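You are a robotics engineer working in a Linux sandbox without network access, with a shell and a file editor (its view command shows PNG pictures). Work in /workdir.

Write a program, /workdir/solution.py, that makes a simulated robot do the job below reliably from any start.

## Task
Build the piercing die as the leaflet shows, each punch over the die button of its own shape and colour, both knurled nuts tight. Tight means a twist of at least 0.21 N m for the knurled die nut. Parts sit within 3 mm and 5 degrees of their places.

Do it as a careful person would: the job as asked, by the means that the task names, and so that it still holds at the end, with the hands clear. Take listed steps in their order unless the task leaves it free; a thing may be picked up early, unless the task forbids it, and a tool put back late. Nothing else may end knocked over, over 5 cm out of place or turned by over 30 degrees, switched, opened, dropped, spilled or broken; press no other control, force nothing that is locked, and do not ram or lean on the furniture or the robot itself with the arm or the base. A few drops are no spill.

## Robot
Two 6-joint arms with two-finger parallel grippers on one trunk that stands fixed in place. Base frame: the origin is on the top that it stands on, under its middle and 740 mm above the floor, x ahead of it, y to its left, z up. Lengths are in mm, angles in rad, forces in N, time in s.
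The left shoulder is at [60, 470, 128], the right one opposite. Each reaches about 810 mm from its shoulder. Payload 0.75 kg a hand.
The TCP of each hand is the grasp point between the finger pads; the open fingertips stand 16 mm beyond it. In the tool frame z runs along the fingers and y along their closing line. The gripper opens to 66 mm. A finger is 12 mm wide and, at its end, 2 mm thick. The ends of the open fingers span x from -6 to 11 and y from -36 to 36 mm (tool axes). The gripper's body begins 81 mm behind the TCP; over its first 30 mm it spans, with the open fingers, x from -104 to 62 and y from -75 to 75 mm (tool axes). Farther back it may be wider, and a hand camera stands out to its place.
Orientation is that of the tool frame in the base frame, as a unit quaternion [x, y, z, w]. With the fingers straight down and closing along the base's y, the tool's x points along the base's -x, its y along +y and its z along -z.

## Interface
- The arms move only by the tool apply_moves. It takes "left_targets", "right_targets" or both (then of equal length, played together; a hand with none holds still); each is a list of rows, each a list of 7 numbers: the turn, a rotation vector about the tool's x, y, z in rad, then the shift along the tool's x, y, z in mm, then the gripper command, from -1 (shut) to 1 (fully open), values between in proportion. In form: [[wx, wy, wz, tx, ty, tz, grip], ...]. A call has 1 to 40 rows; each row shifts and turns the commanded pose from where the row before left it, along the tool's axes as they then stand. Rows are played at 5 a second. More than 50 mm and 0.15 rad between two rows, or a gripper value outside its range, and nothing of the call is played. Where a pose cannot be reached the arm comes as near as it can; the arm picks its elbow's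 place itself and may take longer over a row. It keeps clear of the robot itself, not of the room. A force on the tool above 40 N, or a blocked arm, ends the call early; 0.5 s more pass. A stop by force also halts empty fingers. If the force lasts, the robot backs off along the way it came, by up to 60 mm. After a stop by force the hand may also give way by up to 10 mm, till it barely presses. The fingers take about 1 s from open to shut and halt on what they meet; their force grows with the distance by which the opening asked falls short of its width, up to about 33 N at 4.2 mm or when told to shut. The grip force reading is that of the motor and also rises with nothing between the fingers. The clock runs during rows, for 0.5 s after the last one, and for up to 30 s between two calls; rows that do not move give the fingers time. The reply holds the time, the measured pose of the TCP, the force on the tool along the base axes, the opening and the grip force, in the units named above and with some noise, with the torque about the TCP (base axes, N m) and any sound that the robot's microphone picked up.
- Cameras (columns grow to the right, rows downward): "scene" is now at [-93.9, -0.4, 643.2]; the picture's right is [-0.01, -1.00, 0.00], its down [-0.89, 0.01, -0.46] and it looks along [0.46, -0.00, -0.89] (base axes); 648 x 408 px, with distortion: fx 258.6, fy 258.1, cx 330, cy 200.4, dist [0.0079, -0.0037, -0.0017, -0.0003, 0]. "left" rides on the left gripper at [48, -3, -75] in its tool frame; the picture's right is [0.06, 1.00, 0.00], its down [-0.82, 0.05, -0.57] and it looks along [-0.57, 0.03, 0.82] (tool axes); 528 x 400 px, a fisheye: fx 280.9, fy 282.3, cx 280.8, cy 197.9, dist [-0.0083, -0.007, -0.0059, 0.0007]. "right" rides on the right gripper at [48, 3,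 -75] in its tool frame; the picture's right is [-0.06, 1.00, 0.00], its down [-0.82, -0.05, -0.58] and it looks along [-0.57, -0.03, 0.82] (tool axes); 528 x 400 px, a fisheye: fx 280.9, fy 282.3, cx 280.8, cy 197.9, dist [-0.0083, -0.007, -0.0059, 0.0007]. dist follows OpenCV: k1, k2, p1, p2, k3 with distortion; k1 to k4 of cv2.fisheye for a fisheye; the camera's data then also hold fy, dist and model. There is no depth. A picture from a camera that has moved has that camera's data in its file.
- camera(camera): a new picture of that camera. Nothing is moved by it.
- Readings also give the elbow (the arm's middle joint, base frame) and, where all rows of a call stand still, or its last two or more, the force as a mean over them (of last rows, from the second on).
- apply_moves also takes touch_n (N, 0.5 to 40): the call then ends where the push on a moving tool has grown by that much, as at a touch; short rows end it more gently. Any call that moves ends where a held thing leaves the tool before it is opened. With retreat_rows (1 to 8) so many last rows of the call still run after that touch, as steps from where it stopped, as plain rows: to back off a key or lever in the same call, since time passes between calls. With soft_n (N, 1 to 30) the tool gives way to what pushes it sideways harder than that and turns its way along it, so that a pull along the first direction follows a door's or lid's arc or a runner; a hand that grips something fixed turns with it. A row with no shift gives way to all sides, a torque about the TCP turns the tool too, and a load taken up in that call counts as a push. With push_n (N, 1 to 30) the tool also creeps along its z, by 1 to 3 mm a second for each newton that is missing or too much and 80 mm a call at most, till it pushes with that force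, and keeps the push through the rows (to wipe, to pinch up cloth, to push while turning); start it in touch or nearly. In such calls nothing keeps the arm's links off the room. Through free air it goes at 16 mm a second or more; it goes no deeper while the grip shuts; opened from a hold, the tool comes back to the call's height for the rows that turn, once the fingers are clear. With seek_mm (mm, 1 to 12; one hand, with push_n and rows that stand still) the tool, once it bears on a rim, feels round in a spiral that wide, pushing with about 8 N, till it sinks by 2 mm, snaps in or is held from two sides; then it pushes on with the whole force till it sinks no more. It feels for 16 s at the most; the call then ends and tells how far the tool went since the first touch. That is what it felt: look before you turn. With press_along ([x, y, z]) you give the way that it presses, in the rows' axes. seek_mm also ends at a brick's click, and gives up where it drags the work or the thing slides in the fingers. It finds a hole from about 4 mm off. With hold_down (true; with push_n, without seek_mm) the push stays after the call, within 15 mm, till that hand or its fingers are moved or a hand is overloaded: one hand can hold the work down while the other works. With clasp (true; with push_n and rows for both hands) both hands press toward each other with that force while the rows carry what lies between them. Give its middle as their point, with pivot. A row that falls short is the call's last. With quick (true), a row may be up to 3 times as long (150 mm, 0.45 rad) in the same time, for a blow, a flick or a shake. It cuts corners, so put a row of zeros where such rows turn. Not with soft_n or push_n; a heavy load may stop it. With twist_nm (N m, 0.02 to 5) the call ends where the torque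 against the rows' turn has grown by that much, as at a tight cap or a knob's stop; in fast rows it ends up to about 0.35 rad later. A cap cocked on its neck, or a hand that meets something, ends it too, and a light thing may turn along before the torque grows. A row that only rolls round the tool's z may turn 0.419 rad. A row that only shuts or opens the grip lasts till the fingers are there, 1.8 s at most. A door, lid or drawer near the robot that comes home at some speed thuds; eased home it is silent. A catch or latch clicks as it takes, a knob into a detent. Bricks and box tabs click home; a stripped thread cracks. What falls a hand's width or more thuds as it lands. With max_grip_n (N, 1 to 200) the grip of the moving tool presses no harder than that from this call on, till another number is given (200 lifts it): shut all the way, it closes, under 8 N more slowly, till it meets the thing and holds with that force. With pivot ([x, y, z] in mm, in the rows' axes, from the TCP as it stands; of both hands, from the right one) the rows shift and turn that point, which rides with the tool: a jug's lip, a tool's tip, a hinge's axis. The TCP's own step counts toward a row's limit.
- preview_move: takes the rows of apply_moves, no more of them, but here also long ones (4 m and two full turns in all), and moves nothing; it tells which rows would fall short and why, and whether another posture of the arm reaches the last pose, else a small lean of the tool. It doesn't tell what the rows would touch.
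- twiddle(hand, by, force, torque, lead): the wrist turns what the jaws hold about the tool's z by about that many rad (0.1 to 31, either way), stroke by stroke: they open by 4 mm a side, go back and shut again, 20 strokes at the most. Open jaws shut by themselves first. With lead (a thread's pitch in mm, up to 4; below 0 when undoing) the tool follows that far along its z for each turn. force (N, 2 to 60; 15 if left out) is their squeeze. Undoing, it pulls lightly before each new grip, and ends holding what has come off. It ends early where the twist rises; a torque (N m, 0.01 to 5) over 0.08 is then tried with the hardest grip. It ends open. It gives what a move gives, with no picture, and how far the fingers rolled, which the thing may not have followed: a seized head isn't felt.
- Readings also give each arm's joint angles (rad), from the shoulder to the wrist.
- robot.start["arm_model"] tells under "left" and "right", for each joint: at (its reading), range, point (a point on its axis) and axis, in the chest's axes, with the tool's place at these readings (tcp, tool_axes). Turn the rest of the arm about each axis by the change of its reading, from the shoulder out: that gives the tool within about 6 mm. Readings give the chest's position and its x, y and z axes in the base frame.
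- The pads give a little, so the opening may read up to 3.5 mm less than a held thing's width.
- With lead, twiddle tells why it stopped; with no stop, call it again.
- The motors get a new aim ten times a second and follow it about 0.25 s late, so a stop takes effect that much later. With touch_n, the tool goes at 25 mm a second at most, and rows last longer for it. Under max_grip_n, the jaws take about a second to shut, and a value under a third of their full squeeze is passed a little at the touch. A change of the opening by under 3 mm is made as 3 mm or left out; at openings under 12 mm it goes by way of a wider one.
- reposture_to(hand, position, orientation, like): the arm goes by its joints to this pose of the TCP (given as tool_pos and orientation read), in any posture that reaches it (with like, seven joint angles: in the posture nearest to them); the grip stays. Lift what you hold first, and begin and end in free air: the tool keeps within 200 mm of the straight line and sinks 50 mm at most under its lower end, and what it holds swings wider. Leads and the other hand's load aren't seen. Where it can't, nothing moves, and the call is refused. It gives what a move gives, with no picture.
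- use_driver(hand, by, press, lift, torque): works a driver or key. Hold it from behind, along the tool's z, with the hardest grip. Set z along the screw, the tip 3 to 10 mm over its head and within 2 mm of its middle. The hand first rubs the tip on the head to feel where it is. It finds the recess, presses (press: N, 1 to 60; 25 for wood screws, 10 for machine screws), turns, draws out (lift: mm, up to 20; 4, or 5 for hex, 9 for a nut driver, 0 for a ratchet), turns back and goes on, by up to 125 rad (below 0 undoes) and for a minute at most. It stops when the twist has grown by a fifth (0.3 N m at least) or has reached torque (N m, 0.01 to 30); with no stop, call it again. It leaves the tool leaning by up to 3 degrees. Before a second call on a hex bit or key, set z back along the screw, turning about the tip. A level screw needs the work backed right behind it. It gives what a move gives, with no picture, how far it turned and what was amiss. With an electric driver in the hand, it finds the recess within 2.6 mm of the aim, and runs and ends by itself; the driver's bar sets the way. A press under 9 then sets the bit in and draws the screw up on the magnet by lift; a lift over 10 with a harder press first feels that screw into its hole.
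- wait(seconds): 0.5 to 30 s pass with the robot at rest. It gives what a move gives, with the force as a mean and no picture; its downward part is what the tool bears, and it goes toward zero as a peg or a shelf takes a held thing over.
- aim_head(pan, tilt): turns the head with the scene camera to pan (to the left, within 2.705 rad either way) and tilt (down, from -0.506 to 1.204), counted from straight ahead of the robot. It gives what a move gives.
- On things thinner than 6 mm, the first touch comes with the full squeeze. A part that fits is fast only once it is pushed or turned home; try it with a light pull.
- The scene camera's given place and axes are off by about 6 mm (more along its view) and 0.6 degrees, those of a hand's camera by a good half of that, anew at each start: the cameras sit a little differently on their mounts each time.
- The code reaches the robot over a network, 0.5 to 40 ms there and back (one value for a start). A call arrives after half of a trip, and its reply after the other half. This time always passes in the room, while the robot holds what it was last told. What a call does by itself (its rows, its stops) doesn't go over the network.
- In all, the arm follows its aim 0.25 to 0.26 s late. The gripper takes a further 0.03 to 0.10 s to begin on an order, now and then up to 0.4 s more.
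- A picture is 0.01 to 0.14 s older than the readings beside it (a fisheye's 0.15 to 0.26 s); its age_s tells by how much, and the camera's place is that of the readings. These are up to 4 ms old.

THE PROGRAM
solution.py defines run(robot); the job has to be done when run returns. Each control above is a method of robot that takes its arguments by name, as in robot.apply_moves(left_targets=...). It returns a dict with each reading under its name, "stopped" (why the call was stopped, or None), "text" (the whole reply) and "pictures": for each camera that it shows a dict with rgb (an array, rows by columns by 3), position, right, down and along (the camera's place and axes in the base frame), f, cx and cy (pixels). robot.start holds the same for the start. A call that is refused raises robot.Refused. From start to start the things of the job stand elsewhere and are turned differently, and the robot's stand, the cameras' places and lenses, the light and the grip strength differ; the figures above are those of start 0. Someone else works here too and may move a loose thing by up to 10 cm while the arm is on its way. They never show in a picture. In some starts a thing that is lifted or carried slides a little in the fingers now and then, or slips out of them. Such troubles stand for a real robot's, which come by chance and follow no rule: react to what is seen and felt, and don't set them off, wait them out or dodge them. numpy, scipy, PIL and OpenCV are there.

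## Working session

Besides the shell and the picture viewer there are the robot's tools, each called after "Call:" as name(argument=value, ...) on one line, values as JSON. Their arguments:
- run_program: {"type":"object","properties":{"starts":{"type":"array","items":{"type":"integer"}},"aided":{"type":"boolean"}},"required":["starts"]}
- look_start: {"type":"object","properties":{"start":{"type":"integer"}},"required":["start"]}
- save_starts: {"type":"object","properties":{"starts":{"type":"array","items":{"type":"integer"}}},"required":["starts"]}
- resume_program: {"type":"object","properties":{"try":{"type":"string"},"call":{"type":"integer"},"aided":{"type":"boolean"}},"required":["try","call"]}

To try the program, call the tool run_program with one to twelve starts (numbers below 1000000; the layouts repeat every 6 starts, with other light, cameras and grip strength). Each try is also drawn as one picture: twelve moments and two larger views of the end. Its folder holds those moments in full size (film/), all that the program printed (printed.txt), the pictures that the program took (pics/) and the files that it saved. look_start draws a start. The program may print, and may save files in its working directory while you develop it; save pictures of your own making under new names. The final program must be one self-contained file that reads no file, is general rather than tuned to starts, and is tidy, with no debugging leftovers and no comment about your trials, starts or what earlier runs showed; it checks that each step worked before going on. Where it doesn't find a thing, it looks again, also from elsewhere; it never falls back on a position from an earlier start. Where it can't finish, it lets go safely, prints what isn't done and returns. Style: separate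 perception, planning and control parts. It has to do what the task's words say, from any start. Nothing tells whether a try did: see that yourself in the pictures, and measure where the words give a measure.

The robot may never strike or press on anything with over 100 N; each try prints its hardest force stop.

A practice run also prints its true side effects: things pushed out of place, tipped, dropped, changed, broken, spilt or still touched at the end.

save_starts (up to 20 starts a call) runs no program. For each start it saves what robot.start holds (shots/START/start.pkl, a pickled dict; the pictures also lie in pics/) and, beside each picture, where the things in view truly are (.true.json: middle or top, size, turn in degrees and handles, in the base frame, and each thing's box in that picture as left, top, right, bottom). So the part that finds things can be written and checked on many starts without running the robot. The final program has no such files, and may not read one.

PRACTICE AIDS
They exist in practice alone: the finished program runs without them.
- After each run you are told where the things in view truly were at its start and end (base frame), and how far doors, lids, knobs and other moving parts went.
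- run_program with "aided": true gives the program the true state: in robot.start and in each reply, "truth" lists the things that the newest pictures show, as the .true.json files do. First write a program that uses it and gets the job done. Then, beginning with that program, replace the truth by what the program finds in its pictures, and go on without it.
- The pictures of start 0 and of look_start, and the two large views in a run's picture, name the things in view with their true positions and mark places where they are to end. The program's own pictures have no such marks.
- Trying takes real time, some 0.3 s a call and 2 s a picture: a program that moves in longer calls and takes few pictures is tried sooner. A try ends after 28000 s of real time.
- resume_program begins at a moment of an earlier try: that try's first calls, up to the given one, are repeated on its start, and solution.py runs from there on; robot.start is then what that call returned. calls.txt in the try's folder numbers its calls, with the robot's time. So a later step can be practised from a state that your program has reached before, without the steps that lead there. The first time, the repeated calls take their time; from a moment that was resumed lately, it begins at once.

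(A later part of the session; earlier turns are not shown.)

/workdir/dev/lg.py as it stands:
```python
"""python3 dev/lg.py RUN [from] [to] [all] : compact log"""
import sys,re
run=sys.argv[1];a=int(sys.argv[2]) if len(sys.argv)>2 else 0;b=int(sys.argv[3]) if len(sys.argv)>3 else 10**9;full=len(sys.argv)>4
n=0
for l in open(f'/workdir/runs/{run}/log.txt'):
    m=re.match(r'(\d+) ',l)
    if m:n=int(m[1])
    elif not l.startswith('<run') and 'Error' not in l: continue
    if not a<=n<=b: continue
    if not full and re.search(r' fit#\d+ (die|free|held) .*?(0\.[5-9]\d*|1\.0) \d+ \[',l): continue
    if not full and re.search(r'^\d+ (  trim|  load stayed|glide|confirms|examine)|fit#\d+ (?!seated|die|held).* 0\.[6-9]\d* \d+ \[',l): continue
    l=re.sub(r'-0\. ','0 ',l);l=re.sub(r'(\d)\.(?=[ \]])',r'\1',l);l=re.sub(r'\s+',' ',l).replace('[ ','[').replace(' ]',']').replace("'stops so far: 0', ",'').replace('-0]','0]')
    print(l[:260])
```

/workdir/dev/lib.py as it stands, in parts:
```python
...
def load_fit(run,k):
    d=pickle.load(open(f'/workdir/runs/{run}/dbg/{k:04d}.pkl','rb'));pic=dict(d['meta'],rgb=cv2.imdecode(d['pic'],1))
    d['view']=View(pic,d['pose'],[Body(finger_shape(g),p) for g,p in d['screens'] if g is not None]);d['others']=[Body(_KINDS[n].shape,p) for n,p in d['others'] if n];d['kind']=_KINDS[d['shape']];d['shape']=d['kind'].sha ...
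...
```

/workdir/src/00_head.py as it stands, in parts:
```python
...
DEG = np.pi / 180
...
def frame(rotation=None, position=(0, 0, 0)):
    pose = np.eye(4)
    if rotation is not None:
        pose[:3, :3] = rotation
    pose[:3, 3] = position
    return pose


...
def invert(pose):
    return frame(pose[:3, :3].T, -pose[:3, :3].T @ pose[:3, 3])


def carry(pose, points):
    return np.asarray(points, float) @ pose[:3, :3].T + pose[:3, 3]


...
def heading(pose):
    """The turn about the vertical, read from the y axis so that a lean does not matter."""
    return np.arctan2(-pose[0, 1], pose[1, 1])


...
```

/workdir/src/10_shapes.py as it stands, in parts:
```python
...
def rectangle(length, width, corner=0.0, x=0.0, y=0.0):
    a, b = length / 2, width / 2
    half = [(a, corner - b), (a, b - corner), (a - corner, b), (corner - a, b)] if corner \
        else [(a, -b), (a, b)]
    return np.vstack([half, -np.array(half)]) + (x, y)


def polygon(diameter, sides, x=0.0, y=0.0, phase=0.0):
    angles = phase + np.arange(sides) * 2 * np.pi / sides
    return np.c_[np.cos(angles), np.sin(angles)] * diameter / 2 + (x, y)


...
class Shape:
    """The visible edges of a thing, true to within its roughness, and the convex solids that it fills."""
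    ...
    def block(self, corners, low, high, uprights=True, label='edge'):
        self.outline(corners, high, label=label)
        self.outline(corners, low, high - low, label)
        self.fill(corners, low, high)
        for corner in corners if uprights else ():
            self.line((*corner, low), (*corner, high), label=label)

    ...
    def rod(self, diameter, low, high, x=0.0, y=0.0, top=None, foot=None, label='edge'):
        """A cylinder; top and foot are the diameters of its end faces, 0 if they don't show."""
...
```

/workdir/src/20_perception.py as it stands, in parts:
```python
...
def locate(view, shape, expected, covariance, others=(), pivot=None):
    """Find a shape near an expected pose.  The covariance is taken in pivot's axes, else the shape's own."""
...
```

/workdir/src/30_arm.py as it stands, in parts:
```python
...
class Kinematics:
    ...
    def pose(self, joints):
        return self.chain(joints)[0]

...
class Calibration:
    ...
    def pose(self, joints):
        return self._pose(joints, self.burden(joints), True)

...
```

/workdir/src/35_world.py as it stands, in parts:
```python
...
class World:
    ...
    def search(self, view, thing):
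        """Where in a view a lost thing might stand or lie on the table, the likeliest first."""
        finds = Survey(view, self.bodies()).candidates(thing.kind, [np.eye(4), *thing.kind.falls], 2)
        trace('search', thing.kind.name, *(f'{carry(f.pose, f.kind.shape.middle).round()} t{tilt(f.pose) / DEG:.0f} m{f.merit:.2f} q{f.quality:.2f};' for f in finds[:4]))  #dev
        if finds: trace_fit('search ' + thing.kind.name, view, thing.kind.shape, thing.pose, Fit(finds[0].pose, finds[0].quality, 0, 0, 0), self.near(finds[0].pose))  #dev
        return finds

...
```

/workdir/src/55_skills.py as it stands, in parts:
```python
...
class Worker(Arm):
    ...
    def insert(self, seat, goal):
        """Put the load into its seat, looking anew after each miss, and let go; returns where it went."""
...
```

```bash
cd /workdir && python3 dev/lg.py 019_start9 1200 1800 | cut -c1-200 | grep -v "^[0-9]* gap\|gripped" | head -120
```

```text
1215 lined [1.23 0.76 2.71] [-0.2 -0.3 -0.1] lead [-4 -13 -8 18 14 -10] F [2 4 0] 
1219 sunk [0.92 -0.05 -0.17] [-0.7 -0.1 -0.1] lead [-4 6 -9 18 11 -10] F [-1 -7 3] 
1220 rubbed 1.5 
1220 sunk [0.35 -0.39 -3.63] [-1.4 0.1 -0.2] lead [-4 -4 -6 16 6 -12] F [-2 -5 2] 
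1222 caught [161.8 -58.4 111.3] roll 1.74 lag 2 twist 0.09 F [-1 -4 0] 26.4 
1226 TRUTH knurled die nut [160.0, -59.0, 118.0] [108.0, 127.0] -4.0 0 
1226 CHECKPOINT tighten robot 1386s real 1353s 
1235 stroke 2.55 4.8 
1239 round nut [-0.27 -0.09 0.96] [0 -0.3 0] lead [-8 -39 -1 20 4 -10] F [4 18 2] 
1245 turned [163.3 -58 110.9] roll 2.57 lag 1 twist 0.07 F [-1 -6 3] 27.2 [([160.0, -58.0, 117.0], [107.0, 126.0], 82.0, 0)] 
1251 round nut [0.62 2.07 0.21] [0.2 -0.5 0] lead [-8 -22 -6 23 6 -14] F [2 5 1] 
1258 turned [162.9 -56.7 109.8] roll 2.71 lag -3 twist 0.03 F [-2 -11 3] 27.2 [([160.0, -58.0, 116.0], [106.0, 125.0], 167.0, 0)] 
1264 round nut [-1.04 0.42 -0.85] [-0.4 -0.4 0] lead [-8 0 -7 21 0 -18] F [-2 -6 1] 
1270 turned [161.8 -59.8 109] roll 3.04 lag -4 twist 0.04 F [2 4 15] 26.4 [([159.0, -57.0, 115.0], [105.0, 124.0], -109.0, 0)] 
1276 round nut [-0.76 1.31 0.01] [0.2 0.1 0] lead [-10 2 -8 23 14 -15] F [1 0 4] 
1281 lost aim ['right hand out of reach, approached as far as the arm can: row 34 (row 34: joint 6 at its end (1 is at the shoulder); short by 1.0 mm and 0.07 rad)'] 
1282 rebase [] [-0.1 0.1 0 0 0 0.2] 
1283 turned [161.9 -57.4 109.4] roll 3.06 lag -4 twist -0.0 F [-1 -3 7] 27.2 [([159.0, -58.0, 114.0], [104.0, 123.0], -5.0, 0)] 
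1284 wrench [162.1 -57.5 109.4] roll 3.06 lag 16 twist -0.01 F [-2 -3 4] 27.2 
1285 wrench [162 -57.5 109.4] roll 3.06 lag 36 twist 0.02 F [-3 -4 4] 27.2 
1286 wrench [162.4 -57.4 109.5] roll 3.06 lag 58 twist 0.08 F [-2 2 7] 27.2 
1287 wrench [162.5 -57.4 109.5] roll 3.06 lag 78 twist 0.09 F [-2 2 6] 27.2 
1288 wrench [163.1 -57.7 109.5] roll 3.06 lag 100 twist 0.04 F [-3 1 6] 27.2 
1289 wrench [163.1 -57.7 109.5] roll 3.06 lag 120 twist 0.02 F [-3 1 6] 27.2 
1290 wrench [163.7 -57.5 109.8] roll 3.06 lag 140 twist 0.08 F [-1 10 13] 27.2 
1291 wrench [163.8 -57.6 109.8] roll 3.06 lag 160 twist 0.06 F [-1 10 13] 27.2 
1292 wrench [164.5 -57.5 109.8] roll 3.06 lag 178 twist 0.15 F [-2 9 12] 27.2 
1293 wrench [164.5 -57.5 109.8] roll 3.06 lag 196 twist 0.12 F [-2 10 13] 27.2 
1294 wrench [165.3 -57.6 109.9] roll 3.06 lag 220 twist 0.09 F [-2 14 15] 27.2 
1295 wrench [165.3 -57.6 109.9] roll 3.06 lag 240 twist 0.06 F [-2 13 16] 27.2 
1301 round nut [2.54 0.1 1.25] [1.5 1.4 0] lead [58 -21 -24 -63 7 248] F [5 17 1] 
1306 lost aim ['right hand out of reach, approached as far as the arm can: row 35 (row 35: joint 6 at its end (1 is at the shoulder); short by 2.0 mm and 0.122 rad)'] 
1307 rebase [] [0.1 0 0 0 0.1 0] 
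1308 turned [165.6 -53.4 109] roll 3.06 lag 0 twist 0.05 F [0 1 6] 26.4 [([162.0, -59.0, 114.0], [104.0, 124.0], -143.0, 2)] 
1309 wrench [165.4 -53.4 109] roll 3.06 lag 20 twist 0.03 F [-3 -3 5] 26.4 
1310 wrench [165.4 -53.4 109] roll 3.06 lag 40 twist 0.02 F [-2 -1 5] 26.4 
1311 wrench [165.9 -53.4 109.1] roll 3.06 lag 60 twist 0.09 F [-1 3 6] 26.4 
1312 wrench [165.9 -53.4 109.1] roll 3.06 lag 80 twist 0.03 F [-2 3 6] 26.4 
1313 wrench [166.4 -53.4 109] roll 3.06 lag 100 twist 0.1 F [-1 4 9] 26.4 
1314 wrench [166.4 -53.4 109] roll 3.06 lag 120 twist 0.07 F [-2 4 9] 26.4 
1315 wrench [166.5 -53.3 108.6] roll 3.06 lag 138 twist 0.15 F [0 13 14] 26.4 
1316 wrench [166.4 -53.3 108.5] roll 3.06 lag 158 twist 0.09 F [0 14 14] 26.4 
1317 wrench [166.8 -53.2 108.7] roll 3.06 lag 178 twist 0.06 F [-4 2 6] 26.4 
1318 wrench [167.1 -53.2 108.8] roll 3.06 lag 198 twist 0.03 F [-4 2 5] 26.4 
1319 wrench [167.6 -53.3 108.8] roll 3.06 lag 216 twist 0.11 F [-2 11 12] 26.4 
1320 wrench [167.7 -53.4 108.8] roll 3.06 lag 236 twist 0.09 F [-2 12 11] 26.4 
1326 round nut [-0.57 -3.41 -3.24] [0 0.1 0] lead [50 26 -58 -35 42 231] F [-2 -14 -3] 
1331 lost aim ['right hand out of reach, approached as far as the arm can: row 36 (row 36: joint 6 at its end (1 is at the shoulder); short by 2.0 mm and 0.087 rad)'] 
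1332 rebase [] [-0.1 0 -0.1 0 0 0] 
1333 turned [162.9 -57 105.2] roll 3.05 lag -1 twist 0.0 F [-1 0 5] 26.8 [([160.0, -60.0, 113.0], [103.0, 122.0], -38.0, 0)] 
1334 wrench [162.9 -57.1 105.2] roll 3.06 lag 17 twist 0.08 F [-1 -1 6] 26.8 
1335 wrench [162.9 -57 105.2] roll 3.06 lag 37 twist 0.1 F [-1 -2 5] 26.8 
1336 wrench [163.1 -57.1 105.1] roll 3.06 lag 57 twist 0.05 F [-3 -4 5] 26.8 
1337 wrench [163.1 -57 105.1] roll 3.06 lag 77 twist 0.05 F [-3 -4 4] 26.8 
1338 wrench [163.5 -57 105.1] roll 3.06 lag 97 twist 0.1 F [-3 1 8] 26.8 
1339 wrench [163.6 -57 105.1] roll 3.06 lag 117 twist 0.1 F [-2 3 7] 26.8 
1340 wrench [164 -57 105.2] roll 3.06 lag 137 twist 0.09 F [-4 0 5] 26.8 
1341 wrench [164.3 -57 105.2] roll 3.06 lag 157 twist 0.1 F [-4 0 6] 26.8 
1342 wrench [164.8 -57 105.2] roll 3.06 lag 177 twist 0.04 F [-2 6 9] 26.8 
1343 wrench [165 -57 105.2] roll 3.06 lag 197 twist 0.05 F [-2 7 10] 27.2 
1344 wrench [165.8 -56.7 105.5] roll 3.06 lag 215 twist 0.12 F [-3 6 7] 27.2 
1345 wrench [165.9 -56.7 105.5] roll 3.06 lag 235 twist 0.12 F [-3 6 8] 27.2 
1351 round nut [1.98 -1.53 0.14] [-0.4 0.6 0] lead [50 -20 -43 -48 22 233] F [0 2 -10] 
1359 turned [163 -56.2 110] roll 3.02 lag 237 twist 0.08 F [-1 0 5] 26.4 [([160.0, -59.0, 112.0], [102.0, 121.0], 43.0, 0)] 
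1365 round nut [-0.66 1.18 0.31] [-0.2 0.3 0] lead [49 -20 -32 -48 17 234] F [3 11 -3] 
1370 lost aim ['right hand out of reach, approached as far as the arm can: row 33 (row 33: joint 6 at its end (1 is at the shoulder); short by 1.0 mm and 0.087 rad)'] 
1371 rebase [] [-0.1 -0.1 0 0 0 0.1] 
1372 turned [162.4 -57.8 109.9] roll 3.05 lag 0 twist -0.02 F [0 0 6] 26.4 [([160.0, -58.0, 111.0], [101.0, 120.0], 158.0, 0)] 
1373 wrench [162.4 -57.8 109.9] roll 3.05 lag 18 twist 0.08 F [0 -2 6] 26.4 
1374 wrench [162.4 -57.8 109.9] roll 3.05 lag 38 twist 0.11 F [-1 -1 7] 26.4 
1375 wrench [162.8 -57.9 109.8] roll 3.05 lag 57 twist 0.04 F [-1 2 7] 26.4 
1376 wrench [162.8 -57.9 109.8] roll 3.05 lag 77 twist 0.05 F [-1 2 6] 26.4 
1377 wrench [163.6 -58.1 110] roll 3.05 lag 97 twist 0.02 F [-2 3 9] 26.4 
1378 wrench [163.5 -58 110] roll 3.05 lag 117 twist -0.02 F [-2 2 9] 26.4 
1379 wrench [163.9 -58.1 110] roll 3.05 lag 137 twist 0.13 F [-3 5 12] 26.4 
1380 wrench [163.9 -58.1 110] roll 3.05 lag 157 twist 0.11 F [-3 4 12] 26.4 
1381 wrench [164.5 -58 110] roll 3.06 lag 173 twist 0.1 F [-3 3 11] 26.4 
1382 wrench [164.5 -58 110.1] roll 3.06 lag 193 twist 0.11 F [-4 3 11] 26.4 
1383 wrench [165.4 -57.8 110.3] roll 3.06 lag 213 twist 0.15 F [-3 7 10] 26.4 
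1384 wrench [165.3 -57.9 110.3] roll 3.06 lag 233 twist 0.11 F [-3 6 11] 26.4 
1390 round nut [-0.22 -0.51 -0.4] [0.3 0.2 0] lead [56 -18 -29 -59 14 236] F [3 11 -2] 
1395 lost aim ['stopped in row 21 (right hand): the torque grew by the amount asked; the commanded pose is now the measured one'] 
1396 rebase [] [-0.1 0 0 0 0 -0.5] 
1397 turned [162.6 -58.7 109.6] roll 0.98 lag 9 twist 0.17 F [0 0 5] 26.4 [([160.0, -59.0, 110.0], [101.0, 120.0], 9.0, 0)] 
1398 wrench [162.5 -58.7 109.6] roll 0.99 lag 16 twist 0.19 F [0 -1 6] 26.4 
1399 wrench [162.6 -58.7 109.5] roll 1.01 lag 15 twist 0.23 F [3 5 12] 26.4 
1400 wrench [162.6 -58.6 109.5] roll 1.03 lag 20 twist 0.19 F [1 -2 7] 26.4 
1401 wrench [162.6 -58.6 109.5] roll 1.05 lag 17 twist 0.22 F [2 5 10] 26.4 
1402 wrench [162.6 -58.6 109.5] roll 1.07 lag 16 twist 0.27 F [1 3 7] 26.4 
1403 wrench [162.6 -58.7 109.5] roll 1.09 lag 17 twist 0.25 F [2 4 7] 26.4 
1404 wrench [162.6 -58.6 109.5] roll 1.11 lag 19 twist 0.21 F [2 5 11] 26.4 
1405 wrench [162.6 -58.6 109.4] roll 1.12 lag 22 twist 0.24 F [3 4 10] 26.4 
1406 wrench [162.7 -58.6 109.4] roll 1.15 lag 21 twist 0.24 F [0 -1 8] 26.4 
1407 wrench [162.8 -58.6 109.4] roll 1.17 lag 20 twist 0.21 F [3 4 12] 26.4 
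1408 wrench [162.8 -58.6 109.5] roll 1.18 lag 21 twist 0.23 F [0 -1 8] 26.4 
1409 wrench [162.8 -58.5 109.6] roll 1.2 lag 22 twist 0.23 F [2 5 12] 26.4 
1415 round nut [-6.66 -0.16 -7.88] [-2.2 0 0] lead [-6 2 -9 1 -2 7] F [-1 -4 4] 
1421 lost aim ['stopped in row 7 (right hand): the held thing left the tool; the commanded pose is now the measured one'] 
1422 rebase [] [0.3 0.1 0.4 0 0.1 0.1] 
1423 turned [160.1 -37.2 110.4] roll -0.08 lag 0 twist 0.0 F [-1 0 5] 0.0 [([160.0, -59.0, 110.0], [101.0, 120.0], -6.0, 0)] 
1424 wrench [160.1 -37.3 110.3] roll -0.07 lag 6 twist -0.0 F [0 0 4] 0.0 
1425 wrench [160.2 -37.1 110.3] roll -0.05 lag 5 twist 0.06 F [-1 -4 3] 0.0 
1426 wrench [160.4 -37 110.3] roll -0.03 lag 2 twist 0.07 F [0 -3 3] 0.0 
1427 wrench [160.4 -37 110.3] roll -0.01 lag 5 twist 0.04 F [0 -2 4] 0.0 
1428 wrench [160.6 -36.9 110.3] roll 0.01 lag 4 twist 0.08 F [1 -2 3] 0.0 
1429 wrench [160.8 -36.8 110.3] roll 0.03 lag 5 twist 0.05 F [-1 -3 4] 0.0 
1430 wrench [161 -36.7 110.3] roll 0.05 lag 5 twist 0.06 F [0 -2 3] 0.0 
1431 wrench [161.2 -36.7 110.3] roll 0.07 lag 8 twist 0.14 F [0 -4 4] 0.0 
1432 wrench [161.3 -36.7 110.3] roll 0.09 lag 2 twist 0.06 F [0 -3 2] 0.0 
1433 wrench [161.4 -36.4 110.5] roll 0.1 lag 13 twist 0.12 F [-1 -4 3] 0.0 
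1434 wrench [161.7 -36.3 110.4] roll 0.13 lag 9 twist -0.01 F [3 7 8] 0.0 
1435 wrench [161.8 -36.3 110.4] roll 0.14 lag 13 twist 0.09 F [1 5 8] 0.0 
1435 SETBACK the fingers have slipped off the nut 
1438 CHECKPOINT tighten robot 1697s real 2143s 
1441 fit#230 guide punch plate 0.0 0 [0 0 0 0 0 0] 
1447 stroke 2.6999999999999997 4.8 
1451 round nut [0.34 0.2 -2.2] [-0.2 -0.7 0] lead [-1 -44 -2 0 -1 -3] F [3 8 -6] 
1457 lost aim ['stopped in row 5 (right hand): the torque grew by the amount asked; the commanded pose is now the measured one'] 
1458 rebase [] [0.1 0.3 -0.1 0 0 -0.2] 
1459 turned [163.2 -58.7 107.5] roll -1.69 lag 4 twist 0.01 F [0 -1 5] 26.4 [([160.0, -59.0, 110.0], [101.0, 120.0], -16.0, 0)] 
```

```bash
cd /workdir && python3 dev/lg.py 019_start7 1911 1945 | cut -c1-160 | grep -v "^[0-9]* gap" ; python3 dev/lg.py 019_start9 1457 1480 | cut -c1-160 | head -20;  python3 dev/lg.py 019_start9 1590 1900 | cut -c1-190 | grep -v "^[0-9]* gap\|gripped" | tail -48; cat runs/019_start9/printed.txt | tail -20; ls runs/019_start9 | grep -v ck_
```

```text
1911 turned [154.5 109.7 110.7] roll 2.17 lag -3 twist 0.04 F [0 1 5] 26.4 [([140.0, 108.0, 110.0], [100.0, 119.0], 39.0, 0)] 
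1912 wrench [154.5 109.8 110.7] roll 2.16 lag -14 twist 0.17 F [0 -1 4] 26.4 
1913 wrench [154.5 109.7 110.7] roll 2.14 lag -17 twist 0.27 F [0 1 2] 26.4 
1914 wrench [154.6 109.8 110.7] roll 2.13 lag -27 twist 0.37 F [0 -1 5] 26.4 
1915 wrench [154.8 109.9 110.7] roll 2.12 lag -27 twist 0.37 F [-1 0 5] 26.4 
1916 wrench [155 110.1 110.6] roll 2.09 lag -26 twist 0.36 F [-1 1 6] 26.4 
1917 wrench [155.4 110.3 110.6] roll 2.07 lag -25 twist 0.35 F [-2 6 4] 26.4 
1918 wrench [155.5 110.2 110.6] roll 2.06 lag -28 twist 0.38 F [-1 5 5] 26.4 
1919 wrench [155.8 110.3 110.6] roll 2.04 lag -27 twist 0.35 F [1 -1 8] 26.4 
1920 wrench [156.4 110.5 110.4] roll 2.01 lag -21 twist 0.09 F [3 -1 4] 26.4 
1921 wrench [157.2 110.7 110.4] roll 1.97 lag -1 twist 0.06 F [0 6 3] 25.7 
1922 wrench [157.5 110.8 110.4] roll 1.96 lag -9 twist 0.14 F [2 5 3] 25.7 
1923 wrench [157.7 110.9 110.4] roll 1.94 lag -9 twist 0.06 F [0 6 0] 25.4 
1929 round nut [0.64 1.01 -0.46] [-0.4 0 0] lead [3 -19 -6 0 -3 7] F [-1 4 -4] 
1933 gripped [152.2 107.4 110.6] roll 2.27 lag 4 twist 0.02 F [-2 7 4] 26.4 
1934 lost aim ['stopped in row 3 (left hand): the torque grew by the amount asked; the commanded pose is now the measured one'] 
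1935 rebase [] [-0.2 0 -0.1 0 0 0] 
1936 turned [153.4 108.5 110.6] roll 2.17 lag -2 twist -0.0 F [0 0 5] 26.4 [([140.0, 108.0, 110.0], [100.0, 119.0], 38.0, 0)] 
1937 wrench [153.3 108.5 110.6] roll 2.16 lag -15 twist 0.18 F [1 -4 4] 26.4 
1938 wrench [153.3 108.5 110.6] roll 2.15 lag -26 twist 0.37 F [0 -4 4] 26.4 
1939 wrench [153.6 108.7 110.6] roll 2.14 lag -32 twist 0.43 F [-1 -3 4] 26.4 
1940 wrench [153.8 108.7 110.6] roll 2.12 lag -33 twist 0.49 F [-1 3 3] 26.4 
1945 fit#298 seated nut 0.69 128 [-0.2 0.1 0 0 0 0] 
1945 CHECKPOINT fitting the nut robot 2295s real 2913s 
1457 lost aim ['stopped in row 5 (right hand): the torque grew by the amount asked; the commanded pose is now the measured one'] 
1458 rebase [] [0.1 0.3 -0.1 0 0 -0.2] 
1459 turned [163.2 -58.7 107.5] roll -1.69 lag 4 twist 0.01 F [0 -1 5] 26.4 [([160.0, -59.0, 110.0], [101.0, 120.0], -16.0, 0)] 
1460 wrench [163.2 -58.7 107.5] roll -1.69 lag 20 twist 0.35 F [-1 -8 4] 26.4 
1461 wrench [163.1 -58.6 107.5] roll -1.68 lag 28 twist 0.36 F [-2 -6 4] 26.4 
1462 wrench [163 -58.7 107.5] roll -1.66 lag 29 twist 0.37 F [0 -6 3] 26.4 
1463 wrench [162.9 -58.7 107.4] roll -1.64 lag 32 twist 0.4 F [0 -6 4] 26.4 
1464 wrench [162.8 -58.7 107.4] roll -1.62 lag 32 twist 0.43 F [0 -7 3] 26.4 
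1465 wrench [162.7 -58.7 107.4] roll -1.6 lag 28 twist 0.48 F [-1 -8 3] 26.4 
1470 fit#232 seated nut 0.74 127 [-0.1 0 0.1 0 0 0] 
1470 CHECKPOINT fitting the nut robot 1732s real 2200s 
1471 leg nut right final 3.6 [51.8 -101.2 20 0 0 -30] 
1696 wrench [163.9 58.1 111.1] roll 1.05 lag -15 twist 0.22 F [-1 1 5] 26.4 
1702 round nut [-0.25 0.2 0.15] [0.5 0 0] lead [-1 -23 -3 2 -4 8] F [1 -4 1] 
1707 lost aim ['stopped in row 3 (left hand): the torque grew by the amount asked; the commanded pose is now the measured one'] 
1708 rebase [] [0 0 0.1 0 -0.1 -0.4] 
1709 turned [162.1 58.8 111.1] roll 1.99 lag -6 twist -0.01 F [-1 -1 4] 26.8 [([160.0, 58.0, 111.0], [101.0, 121.0], 122.0, 0)] 
1710 wrench [162.1 58.8 111.1] roll 1.98 lag -15 twist 0.19 F [-1 1 6] 26.8 
1711 wrench [162.2 58.6 111] roll 1.96 lag -19 twist 0.26 F [0 1 4] 26.8 
1712 wrench [162.2 58.7 111] roll 1.94 lag -17 twist 0.23 F [0 0 8] 26.8 
1713 wrench [162.3 58.7 110.9] roll 1.92 lag -19 twist 0.22 F [-1 1 9] 26.8 
1714 wrench [162.2 58.7 110.9] roll 1.9 lag -18 twist 0.22 F [0 1 8] 26.8 
1715 wrench [162.3 58.7 110.9] roll 1.88 lag -17 twist 0.29 F [0 -5 4] 26.8 
1716 wrench [162.2 58.8 110.8] roll 1.87 lag -22 twist 0.24 F [-1 3 4] 26.8 
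1717 wrench [162.3 58.8 110.7] roll 1.84 lag -21 twist 0.24 F [0 1 2] 26.8 
1718 wrench [162.3 58.6 110.7] roll 1.82 lag -20 twist 0.28 F [0 1 8] 26.8 
1719 wrench [162.3 58.7 110.6] roll 1.8 lag -19 twist 0.28 F [-1 1 9] 26.8 
1720 wrench [162.3 58.7 110.6] roll 1.79 lag -21 twist 0.23 F [-1 2 4] 26.8 
1721 wrench [162.2 58.8 110.5] roll 1.76 lag -21 twist 0.26 F [0 3 6] 26.8 
1727 round nut [-1.07 1.61 0.75] [0.5 0.5 0] lead [1 -39 -5 -3 1 -8] F [2 -7 -6] 
1733 lost aim ['stopped in row 3 (left hand): the torque grew by the amount asked; the commanded pose is now the measured one'] 
1734 rebase [] [0 0 0.1 0 0 -0.6] 
1735 turned [161.6 59.6 111.6] roll 1.82 lag -10 twist 0.12 F [0 0 4] 26.4 [([160.0, 58.0, 111.0], [101.0, 121.0], 107.0, 0)] 
1736 wrench [161.5 59.7 111.6] roll 1.8 lag -16 twist 0.21 F [-1 2 6] 26.4 
1737 wrench [161.5 59.6 111.5] roll 1.78 lag -19 twist 0.26 F [-1 1 9] 26.4 
1738 wrench [161.6 59.7 111.4] roll 1.76 lag -20 twist 0.29 F [-1 2 9] 26.4 
1739 wrench [161.5 59.6 111.5] roll 1.74 lag -17 twist 0.24 F [-1 1 4] 26.4 
1740 wrench [161.5 59.7 111.4] roll 1.72 lag -19 twist 0.24 F [0 2 6] 26.4 
1741 wrench [161.7 59.6 111.4] roll 1.7 lag -18 twist 0.24 F [-1 2 10] 26.4 
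1742 wrench [161.7 59.7 111.4] roll 1.68 lag -17 twist 0.24 F [0 0 2] 26.4 
1743 wrench [161.7 59.7 111.3] roll 1.67 lag -22 twist 0.27 F [-1 8 7] 26.4 
1744 wrench [161.7 59.7 111.3] roll 1.65 lag -21 twist 0.23 F [-2 3 6] 26.4 
1745 wrench [161.7 59.6 111.3] roll 1.63 lag -22 twist 0.26 F [-1 2 4] 26.4 
1746 wrench [161.8 59.6 111.2] roll 1.61 lag -20 twist 0.28 F [-1 2 9] 26.4 
1747 wrench [161.7 59.7 111.2] roll 1.58 lag -20 twist 0.29 F [-1 2 1] 26.4 
1753 round nut [0.6 0.33 0.21] [-0.1 0.4 0] lead [0 -22 -3 2 3 -7] F [4 -12 5] 
1758 lost aim ['stopped in row 6 (left hand): the torque grew by the amount asked; the commanded pose is now the measured one'] 
1759 rebase [] [-0.1 0.1 -0.1 -0.1 0.1 -0.7] 
1760 turned [164.2 58.9 110.5] roll 1.0 lag -9 twist 0.12 F [0 -1 4] 26.4 [([160.0, 58.0, 111.0], [101.0, 120.0], 90.0, 0)] 
1761 wrench [164.2 58.9 110.4] roll 0.99 lag -20 twist 0.24 F [-2 7 5] 26.4 
1762 wrench [164.1 58.9 110.5] roll 0.97 lag -21 twist 0.31 F [-1 7 5] 26.4 
1763 wrench [164.2 58.9 110.4] roll 0.96 lag -23 twist 0.27 F [-3 7 6] 26.4 
1764 wrench [164.2 58.8 110.4] roll 0.94 lag -26 twist 0.32 F [-2 7 5] 26.4 
1765 wrench [164.2 58.8 110.4] roll 0.92 lag -23 twist 0.36 F [-3 7 5] 26.4 
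1766 wrench [164.3 58.8 110.4] roll 0.9 lag -28 twist 0.34 F [-3 7 4] 26.4 
1767 wrench [164.3 58.8 110.3] roll 0.88 lag -28 twist 0.33 F [-2 7 3] 26.4 
1768 wrench [164.1 58.6 110.2] roll 0.86 lag -29 twist 0.39 F [-2 3 3] 26.4 
1769 wrench [164.2 58.6 110.2] roll 0.84 lag -28 twist 0.46 F [-2 1 4] 26.4 
1774 fit#247 seated nut 0.79 127 [-0.3 1 0 0 0 0] 
1776 END robot 2169s real 3355s 
Setback: the fingers have slipped off the nut.
The die is built and both nuts are tight.
END 1776 3355s
calls.txt
dbg
film
film.png
log.txt
pics
printed.txt
solution.py
```

```bash
cd /workdir && python3 dev/lg.py 019_start7 1360 1470 all | grep -v "trim\|glide" | cut -c1-170 | head -70; echo ....;  python3 dev/lg.py 019_start7 1593 1660 all | grep -v "trim\|glide" | cut -c1-170 | head -40
```

```text
1360 fit#230 die 0.95 129 [-0.2 0 0.2 0 0 0] 
1360 fit#231 seated cross punch 0.78 108 [0.1 0.2 -0.2 0 0 0] 
1360 fit#232 free cross punch 0.84 83 [0.1 0.4 -1.6 -0.7 0.3 0] 
1360 TRUTH cross piercing punch [141.0, 84.0, 64.0] [39.0, 89.0] 90.0 0 
1360 CHECKPOINT fitting the top shoe robot 1537s real 1590s 
1363 leg top shoe left final 0.0 [81.3 217.5 18.2 0 0 -113.8] 
1367 fit#233 top shoe 0.71 318 [-0.9 0.2 -0.8 -0.2 0 -0.1] 
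1369 fit#234 top shoe 0.75 310 [0 -0.2 -0.7 -0.1 0 -0.1] 
1373 fit#235 top shoe 0.71 302 [-0.3 -0.1 -0.3 0 -0.1 0.1] 
1377 grasp [0.13 0.01 0.94] [-0.1 0.1 0.3] lead [5 -23 4 27 -7 -18] F [1 -10 -4] 
1379 gap 39.7 
1380 load stayed [0.7, 0.7, 0.71] [0.3 0.2 0 0 0 -0.2] 
1380 fit#236 held top shoe 0.7 304 [0.1 -0.3 0 0 0 -0.2] 
1384 load stayed [0.56, 0.56, 0.63] [0 -0.1 0 0 -0.1 -0.1] 
1384 fit#237 held top shoe 0.56 304 [-0.1 0 0 -0.1 0 -0.1] 
1384 fit#238 die 0.98 66 [-0.2 0 0.1 0 0 0] 
1384 fit#239 guide punch plate 0.78 56 [-3 0.7 0 0 0 0.1] 
1391 load stayed [0.58, 0.58, 0.63] [0 0.1 0 0 -0.1 -0.1] 
1391 fit#240 held top shoe 0.58 303 [0.1 0 0 -0.1 0 -0.1] 
1391 fit#241 die 0.83 125 [0.1 0 -0.2 0 0 0] 
1391 fit#242 guide punch plate 0.0 0 [0 0 0 0 0 0] 
1414 lined [0.01 -0.68 2.17] [0.1 -0.2 -0.1] lead [-7 -23 -6 20 12 -10] F [0 0 -7] 
1418 sunk [-0.32 1.52 0.08] [0.9 -0.1 0] lead [-7 -5 -6 20 2 -10] F [-2 7 -1] 
1419 rubbed 1.5 
1420 sunk [-0.19 0.64 -0.06] [0.9 0 0.1] lead [-6 -5 -2 18 0 -11] F [-3 11 -2] 
1421 rubbed 2.5 
1421 sunk [-0.22 1.08 -0.03] [1.1 0.1 0.1] lead [-5 -6 -1 16 -3 -10] F [-1 3 7] 
1421 MISS 0 
1427 load SWUNG [0.31, 0.46, 0.61] [-0.1 -0.1 -0.1 0 -1.2 0.1] 
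1427 fit#243 held top shoe 0.61 303 [-0.1 0.3 -0.1 -1.2 0 0.1] 
1427 fit#244 die 0.85 127 [0.1 0 -0.1 0 0 0] 
1427 fit#245 guide punch plate 0.0 0 [0 0 0 0 0 0] 
1432 load stayed [0.64, 0.64, 0.64] [0 0 0 0 0 0] 
1432 fit#246 held top shoe 0.64 303 [0 0 0 0 0 0] 
1432 fit#247 die 0.9 128 [-0.5 0 0.2 0 0 0] 
1432 fit#248 guide punch plate 0.0 0 [0 0 0 0 0 0] 
1457 lined [0.01 -0.42 3.05] [0.6 -0.4 0.1] lead [-7 -22 -9 16 1 -15] F [-2 3 -7] 
1461 sunk [-0.02 -0.33 0.89] [0.9 -0.3 0.1] lead [-7 -5 -9 16 1 -15] F [0 3 0] 
1462 rubbed 1.5 
1463 sunk [0.17 -0.05 -0.29] [1.3 -0.1 -0.2] lead [-5 -5 -4 14 -6 -8] F [-2 8 2] 
1464 rubbed 2.5 
1464 sunk [0.55 -0.56 -0.29] [1.2 -0.2 -0.4] lead [-6 -5 -3 16 -4 -4] F [-2 8 -1] 
1464 MISS 1 
1470 load SWUNG [0.29, 0.45, 0.63] [0 -0.1 -0.1 0 -1.4 0.1] 
1470 fit#249 held top shoe 0.63 302 [0 0.2 -0.1 -1.4 0 0.1] 
1470 fit#250 die 0.79 130 [0.2 0 0 0 0 0] 
1470 fit#251 guide punch plate 0.0 0 [0 0 0 0 0 0] 
....
1593 CHECKPOINT fitting the top shoe robot 1825s real 2011s 
1594 leg top shoe left final 0.0 [181.7 267.1 18.2 0 0 -60] 
1597 fit#268 top shoe 0.65 318 [0.7 -1.3 -0.5 -0.2 -0.1 0.2] 
1599 fit#269 top shoe 0.66 306 [0.3 -0.1 -0.2 -0.1 -0.1 0.1] 
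1603 fit#270 top shoe 0.65 304 [-0.2 -0.1 0.1 -0.1 0 -0.1] 
1607 grasp [-0.27 -0.04 -0.69] [0 -0.2 0] lead [3 -19 -1 19 -2 -13] F [5 -7 -7] 
1609 gap 39.7 
1610 load stayed [0.65, 0.63, 0.64] [-0.4 0.2 0 0 0 -0.1] 
1610 fit#271 held top shoe 0.65 301 [0 0.4 0 0 0 -0.1] 
1614 load stayed [0.57, 0.57, 0.61] [0 0 0 0 -0.1 -0.1] 
1614 fit#272 held top shoe 0.57 301 [0 0 0 -0.1 0 -0.1] 
1614 fit#273 die 0.98 63 [-0.2 0 0.1 0 0 0] 
1614 fit#274 guide punch plate 0.72 78 [0.2 0.1 0 0 0 0.2] 
1621 load stayed [0.61, 0.61, 0.64] [0 0 0 0 -0.1 0] 
1621 fit#275 held top shoe 0.61 301 [0 0 0 -0.1 0 0] 
1621 fit#276 die 0.67 123 [-0.2 0 -0.9 0 0 0] 
1621 fit#277 guide punch plate 0.0 0 [0 0 0 0 0 0] 
1640 lined [0.06 -0.19 3] [0.5 0 0.1] lead [-3 -20 -14 15 0 -11] F [-1 8 -8] 
1643 sunk [0.21 -0.98 -5.01] [1.2 0.2 0] lead [-2 -16 -14 14 5 -8] F [-3 16 -10] 
1650 down [0.31 -0.62 -0.02] [0 -0.1 0.2] lead [-4 1 7 18 1 -12] F [3 -13 16] 
1652 load stayed [0.58, 0.58, 0.58] [0 0 0 0 0 -0.4] 
1652 fit#278 held top shoe 0.58 267 [0 0 0 0 0 -0.4] 
1652 fit#279 die 0.87 123 [0.3 0 0.1 0 0 0] 
1652 HOME? [-0.5 -0.4 0 -0.2 0 -0.2] 
1657 fit#280 die 0.91 197 [0.1 0.3 0 0 0 0] 
1657 fit#281 seated top shoe 0.65 274 [0.2 -0.3 0 0 0 -0.5] 
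1657 fit#282 free top shoe 0.63 274 [0.1 0.2 1.1 0.4 0.3 -0.3] 
1657 TRUTH top shoe [141.0, 50.0, 106.0] [89.0, 122.0] 90.0 0 
1657 CHECKPOINT fitting the nut robot 1891s real 2088s 
1657 costs [[0.3, 0.3], [0.0, 0.0]] 
1658 leg nut left final 0.0 [277.1 237.1 20 0 0 -45] 
```

```bash
cd /workdir && for r in 019_start7 019_start9; do echo == $r; grep -h "guide \|TRUTH\|leg " runs/$r/log.txt | grep -v " 0.0 0 " | sed 's/fit#[0-9]* //; s/  */ /g; s/guide punch plate/gp/; s/guide pillar/gpi/' | awk '$1>600' | cut -c1-75 | tr '\n' '|' | sed 's/ 0\. / 0 /g; s/ -0\. / 0 /g' | fold -w 4000; echo; done
```

```text
== 019_start7
631 TRUTH pillar spring [141.0, 135.0, 45.0] [22.0, 67.0] 39.0 0|634 leg spring right final 0.4 [ 173.1 -157.4 43. 0 -0. 75. ]|655 gpi 0.75 88 [-0.1 0.5 0 -0.5 -0.1 0 ]|659 gpi 0.72 74 [ 0.2 0.2 0 -0.2 0.2 0 ]|703 leg punch plate left final 0.4 [179.9 306.3 18.2 0 -0. -91.2]|743 leg punch plate left final 0.0 [256.7 162.1 18.2 0 -0. -60. ]|764 gpi 0.84 43 [ 0.1 -0.3 0 0.3 0.1 0 ]|817 TRUTH punch plate [142.0, 50.0, 90.0] [67.0, 113.0] 90.0 0|820 leg round punch right final 0.6 [ 75.7 -179.7 64. 7.8 -7.9 89.3]|825 leg round punch right final 0.6 [ 79.1 -186.7 64. 7.8 -7.9 89.3]|844 gp 0.73 227 [ 1.4 0.2 0 -0. 0 -0.1]|847 gp 0.73 235 [ 1.4 0.4 0 -0. 0 -0.1]|887 TRUTH round piercing punch [140.0, 16.0, 64.0] [39.0, 89.0] 89.0 0|888 leg diamond punch right final 1.0 [ 78.1 -141.4 64. 7.8 -7.9 89.3]|893 leg diamond punch right final 1.0 [ 79.8 -145.9 64. 7.8 -7.9 89.3]|917 gp 0.65 120 [ 0.9 0.2 0 0 0 -0.2]|922 gp 0.78 136 [ 1. 0.3 0 -0. 0 -0.2]|968 TRUTH diamond piercing punch [141.0, 50.0, 64.0] [39.0, 89.0] 91.0 0|969 leg cross punch right final 2.7 [ 77.3 -227.3 64.5 15.6 -15.7 88.5]|974 leg cross punch right final 2.7 [ 79.2 -231.5 64.5 15.6 -15.7 88.5]|993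 gp 0.68 57 [ 0.2 0.6 0 0 0 -0.2]|998 gp 0.83 48 [ 0.1 -0.4 0 0 0. -0.1]|1001 gp 0.82 47 [ 0.3 0.6 0 0. 0 -0.2]|1044 gp 0.76 52 [ 0.3 0.6 0 -0. 0 -0.2]|1049 gp 0.81 51 [ 0.1 0.5 0 0. 0 -0.1]|1090 gp 0.7 49 [ 0.3 -0.4 0 0. 0 -0.1]|1136 gp 0.79 49 [ 0.6 0.7 0 -0. 0 -0.2]|1205 leg cross punch right final 2.7 [ 253.4 -271.6 59.5 7.9 -19. 44.5]|1226 gp 0.83 66 [ 1. 0.2 0 0. 0 -0.1]|1231 gp 0.81 46 [ 0.1 0.3 0 0. 0 -0.1]|1275 gp 0.84 51 [ 0.5 -0.2 0 0. 0 -0.1]|1321 gp 0.8 49 [ 0.2 0.6 0 0. 0 -0.1]|1360 TRUTH cross piercing punch [141.0, 84.0, 64.0] [39.0, 89.0] 90.0 0|1363 leg top shoe left final 0.0 [ 81.3 217.5 18.2 0 -0. -113.8]|1384 gp 0.78 56 [-3. 0.7 0 0 0 0.1]|1594 leg top shoe left final 0.0 [181.7 267.1 18.2 0 -0. -60. ]|1614 gp 0.72 78 [0.2 0.1 0 0. 0 0.2]|1657 TRUTH top shoe [141.0, 50.0, 106.0] [89.0, 122.0] 90.0 0|1658 leg nut left final 0.0 [277.1 237.1 20. 0 0 -45. ]|1679 gp 0.77 53 [ 0.3 0.7 0 0 0 0.1]|1684 gp 0.78 48 [ 0.3 0.8 0 0 0 0.2]|1716 TRUTH knurled die nut [141.0, 108.0, 118.0] [108.0, 127.0] 130.0 0|1719 gp 0.8 48 [ 0.3 0.6 0 0 -0. 0 ]|1795 gp 0.77 48 [ 0 0.5 0 0 0 0.1]|1946 leg nut left final 0.3 [346.3 192.4 20. 0 0 -60. ]|1965 gp 0.7 105 [-0.5 0.4 0 0 0 -0.2]|1970 gp 0.65 92 [-0.4 0 0 0 0 -0.3]|
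== 019_start9
617 gpi 0.84 122 [ 0.1 -0.2 0 0.2 0 0. ]|622 gpi 0.82 109 [ 0 0 -0. 0 0 0.]|671 leg punch plate right final 0.1 [ 149.4 -277.7 18.2 0 0 91.2]|692 gpi 0.7 35 [-0.1 0.2 0 -0.2 -0.1 0 ]|772 TRUTH punch plate [160.0, -1.0, 90.0] [67.0, 113.0] -90.0 0|775 leg round punch left final 0.0 [234.1 231.3 63. 0 0 -60. ]|801 gp 0.79 216 [ 0.1 -1.4 0 0 0 0.1]|806 gp 0.79 230 [ 0.1 -1.4 0 0 0 0. ]|843 gp 0.75 203 [ 0.2 -1.5 0 0. 0 -0.1]|848 gp 0.76 203 [-0. -1.7 0 0 0 0.1]|895 gp 0.76 196 [-0.5 0 0 0 0 -0.1]|923 gp 0.77 216 [ 0.2 -0.5 0 0 0 0.2]|928 gp 0.76 208 [ 0.4 -1.1 0 -0. 0 0.3]|960 TRUTH round piercing punch [160.0, 34.0, 64.0] [39.0, 89.0] -109.0 0|961 leg diamond punch left final 0.3 [233.1 189.4 63. 0 0 -75. ]|987 gp 0.86 182 [-0.2 -0.2 0 0 0 0.2]|992 gp 0.86 163 [-0.2 -0.5 0 0 0 0.2]|1026 TRUTH diamond piercing punch [160.0, 0.0, 64.0] [39.0, 89.0] -90.0 0|1027 leg cross punch left final 1.1 [232.5 275.4 64. -6.5 -8.5 -74.8]|1053 gp 0.86 56 [ 0.4 -0.4 0 0. 0 -0.1]|1058 gp 0.85 55 [-0. -0.8 0 0 0. 0.1]|1063 gp 0.88 55 [ 0.3 -0.2 0 0 -0. 0 ]|1095 TRUTH cross piercing punch [160.0, -34.0, 64.0] [39.0, 89.0] -90.0 0|1098 leg top shoe right final 0.1 [ 279.2 -207. 18.2 0 0 103.6]|1119 gp 0.79 47 [-0.4 -0.1 0 0. 0 -0.1]|1164 TRUTH top shoe [160.0, -1.0, 106.0] [89.0, 122.0] -90.0 0|1165 leg nut right final 0.0 [ 65.8 -260.5 20. 0 -0. 90. ]|1186 gp 0.69 67 [ 0 -1.8 0 0. 0 0.4]|1191 gp 0.85 48 [-0.5 -1.3 0 0 0 -0. ]|1226 TRUTH knurled die nut [160.0, -59.0, 118.0] [108.0, 127.0] -4.0 0|1229 gp 0.86 48 [-0.3 -1.4 0 0. 0 0.1]|1471 leg nut right final 3.6 [ 51.8 -101.2 20. 0 0 -30. ]|1492 gp 0.77 52 [ 0.3 -0.3 0 -0. 0 0 ]|1497 gp 0.88 23 [ 0.2 -0.3 0 -0. 0 0 ]|1541 gp 0.99 20 [-0.4 0.6 0 0 -0. 0.1]|
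```

```bash
cd /workdir && cat dev/lib.py dev/ed.py; sed -n 1,40p dev/shapefit.py; ls runs/*/dbg | grep -c pkl
```

```text
"""dev helper: loads all src modules into one namespace"""
import glob as _g, pickle, sys, time
for _f in sorted(_g.glob('/workdir/src/*.py')): exec(compile(open(_f).read(),_f,'exec'))
exec(open('/workdir/dev/hooks.py').read());RESUME=STOP_AT=None
np.set_printoptions(precision=2,suppress=True,linewidth=200)
def overlay(view,bodies,s=2,others=()):
    im=cv2.resize(view.picture['rgb'],None,fx=s,fy=s,interpolation=cv2.INTER_CUBIC)
    for b in bodies:
        seen=view.edges_of(b[0],b[1],[o for o in [*bodies,*others] if o is not b])
        for u in seen.pixels: cv2.circle(im,tuple(np.round(((u+.5)*s-.5)*8).astype(int)),6,(255,0,255),-1,cv2.LINE_AA,3)
    return im
def crop(view,body,others=(),size=260,margin=12,extra=()):
    lo,hi=body[0].bounds;c=np.array([[x,y,z] for x in(lo[0],hi[0]) for y in(lo[1],hi[1]) for z in(lo[2],hi[2])])
    uv=np.clip(view.project(carry(body[1],c)),0,(527,399) if view.image.shape[1]==528 else (647,407));m=(uv.min(0)+uv.max(0))/2;r=(uv.max(0)-uv.min(0)).max()/2+margin;s=size/(2*r)
    im=cv2.warpAffine(view.picture['rgb'],np.array([[s,0,size/2-s*m[0]],[0,s,size/2-s*m[1]]]),(size,size),flags=cv2.INTER_CUBIC)
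    for b,col in [(body,(255,0,255))]+[(e,(0,255,255)) for e in extra]:
        for u in view.edges_of(b[0],b[1],[o for o in (*others,body) if o is not b and o[1] is not b[1]]).pixels: cv2.circle(im,tuple(np.round(((u-m)*s+size/2)*8).astype(int)),6,col,-1,cv2.LINE_AA,3)
    return im
def tile(ims,cols,f='/workdir/pics/m.png'):
    ims=list(ims);cols=min(cols,len(ims))
    while len(ims)%cols: ims.append(np.zeros_like(ims[0]))
    cv2.imwrite(f,np.vstack([np.hstack(ims[i:i+cols]) for i in range(0,len(ims),cols)])[...,::-1])
def put(im,t,y=12): cv2.putText(im,t,(3,y),0,.42,(0,0,0),3);cv2.putText(im,t,(3,y),0,.42,(255,255,0),1);return im
def rtool(r,h): return frame(quaternion_rotation(r[h+'_orientation']),r[h+'_tool_pos'])
def show(M): return np.r_[M[:3,3],np.degrees(vector_of(M[:3,:3]))].round(2)

def load_fit(run,k):
    d=pickle.load(open(f'/workdir/runs/{run}/dbg/{k:04d}.pkl','rb'));pic=dict(d['meta'],rgb=cv2.imdecode(d['pic'],1))
    d['view']=View(pic,d['pose'],[Body(finger_shape(g),p) for g,p in d['screens'] if g is not None]);d['others']=[Body(_KINDS[n].shape,p) for n,p in d['others'] if n];d['kind']=_KINDS[d['shape']];d['shape']=d['kind'].shape;return d
def load_job(run,n):
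    import lib;return _U(open(f'/workdir/runs/{run}/ck_{n}.pkl','rb')).load()
class Ed:
    def __init__(s,f): s.f='/workdir/src/'+f;s.s=open(s.f).read()
    def rep(s,a,b):
        assert s.s.count(a)==1,(s.s.count(a),a)
        s.s=s.s.replace(a,b);return s
    def cut(s,a,b,new):
        i=s.s.index(a);j=s.s.index(b,i) if b else len(s.s)
        s.s=s.s[:i]+new+s.s[j:];return s
    def save(s): open(s.f,'w').write(s.s)
import sys;sys.path.insert(0,'/workdir/dev')
from lib import *
I=pickle.load(open('/workdir/dev/index.pkl','rb'))
def pil(d=15.9,top=13.8,c=2.2,h=101):
    s=Shape();s.rod(d,1,h-c,top=0);s.rim(d,h-c,rise=2.0);s.rim(top,h);s.fill(polygon(top,12),h-c,h);return s
def but(kind):
    def f(w=23.6,wf=23.6,h=20,play=-0.6,foot=0):
        s=Shape(1.2);s.outline(rectangle(w,w),h);s.outline(rectangle(wf,wf),foot,h);s.fill(rectangle(min(w,wf),min(w,wf)),foot,h)
        for c in rectangle(wf,wf): s.line((*c,0),(*c,h))
        s.station(kind,h,play=play);return s
    return f
def spr(d=26,foot=1,h=43.3,bore=17):
    s=Shape(1.2);s.rod(d,foot,h);s.rim(bore,h,label='bore');return s
def shoe(W=40.2,h=12,dz=0.8,b1=16.2,b2=9.2,sd=18,st=16.4,sh=33,c=0.9):
    s=Shape(1.2,36);s.plate(202.3,W,5.6,h)
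    for side in(-1,1): s.rim(b1,12-dz,side*PILLAR_X,label='bore');s.rim(b2,12-dz,side*STUD_X,label='bore')
    s.rod(sd,12,sh-c,label='shank');s.rim(st,sh);return s
def strip(W=42,h=10,dz=0.8,play=-0.8,pin=8.3):
    s=Shape();s.plate(132.3,W,3.7,h)
    for k,x in STATION_X.items(): s.station(k,10-dz,x,play)
    for side in(-1,1): s.rim(pin,10-dz,side*PIN_X,PIN_Y,label='pin')
    return s
def plate(W=40,h=12,dz=0.4,play=0.4,dz1=0.8,b1=16.2,sd=7.6,st=6,sh=46):
    s=Shape();s.plate(202.3,W,5.6,h)
    for k,x in STATION_X.items(): s.station(k,12-dz,x,play)
    for side in(-1,1): s.rim(b1,12-dz1,side*PILLAR_X,label='bore');s.rod(sd,12,sh,side*STUD_X,top=st,foot=0,label='stud')
    return s
def nut(d=27.4,lo=7.5,h=19,bore=8.6):
    s=Shape(1.2);s.rod(d,lo,h);s.rim(bore,h,label='bore');s.fill(polygon(18,12),0,lo);return s
def pun(d=21.7,top=21.7,lo=40,h=50,sd=13.6):
    s=Shape(1.0);s.rod(d,lo,h,top=top);s.rod(sd,0,lo,top=0,label='shank');return s
M={'pillar':pil,'round button':but('round'),'diamond button':but('diamond'),'cross button':but('cross'),'spring':spr,'top shoe':shoe,'stripper':strip,'punch plate':plate,'nut':nut,'round punch':pun}
import inspect
Shape.fill0=Shape.fill
def _fill(s,c,lo,hi): s.fill0(c,lo,hi-1.2 if hi-lo<13 and len(c)==8 else hi)
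Shape.fill=_fill
for name in sys.argv[1:]:
    f=M[name];p={k:float(v.default) for k,v in inspect.signature(f).parameters.items()}
    sel=[i for i in I if i[2]==name]+[b for a,b in zip(I,I[1:]) if a[2]==name and b[2]=='held '+name]
    D=[load_fit(*i[:2]) for i in sel][:48]
2064
```

```bash
cd /workdir && cat > dev/t_yaw.py <<'EOF'
import sys;sys.path.insert(0,'/workdir/dev')
from lib import *
import glob,re
def pun(kind,a,b):
    shape=Shape(1.0);shape.rod(22,40,50,top=21.5)
    shape.block(polygon(a,4) if kind=='diamond' else rectangle(a,b),0,40,label='shank')
    if kind=='cross': shape.block(rectangle(b,a),0,40,label='shank')
    return shape
for kind,models in (('cross',[(15.8,7.2),(15,6.5),(14.6,6.2),(15,6),(15.4,6.5)]),('diamond',[(17.4,0),(16.8,0),(16.2,0)])):
    recs=[]
    for f in sorted(glob.glob('/workdir/runs/01[6-9]*/log.txt')):
        run=f.split('/')[-2];L=[l for l in open(f) if re.search(r'fit#\d+ held '+kind+' punch',l)]
        for l in L[1:2]: recs.append((run,int(re.search(r'fit#(\d+)',l)[1])))
    D=[load_fit(*r) for r in recs]
    for m in models:
        s=pun(kind,*m);out=[];q=[]
        for d in D:
            e=d['expected'];piv=frame(position=carry(e,(0,0,45)))
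            fit=locate(d['view'],s,e,np.diag(np.array([.4,.5,1.5,.002,.01,.08])**2),d['others'],piv)
            out.append(heading(fit.pose@invert(e))/DEG);q.append(fit.quality)
        print(kind,m,np.round(out,1),'q',np.mean(q).round(3))
EOF
python3 dev/t_yaw.py
```

```text
cross (15.8, 7.2) [1.2 2.7 1.2 4.  5.2] q 0.612
cross (15, 6.5) [2.6 5.1 2.  1.5 0.8] q 0.7
cross (14.6, 6.2) [4.5 4.2 2.7 1.4 1.7] q 0.681
cross (15, 6) [2.8 4.4 3.  1.1 1.9] q 0.7
cross (15.4, 6.5) [1.4 5.4 1.8 1.  0.9] q 0.672
diamond (17.4, 0) [ 18.  -18.   18.5  -1.5   1.8] q 0.591
diamond (16.8, 0) [ 21.3 -18.9  21.    0.2   1.1] q 0.644
diamond (16.2, 0) [ 30.5 -20.4  26.1   1.2   0.2] q 0.717
```

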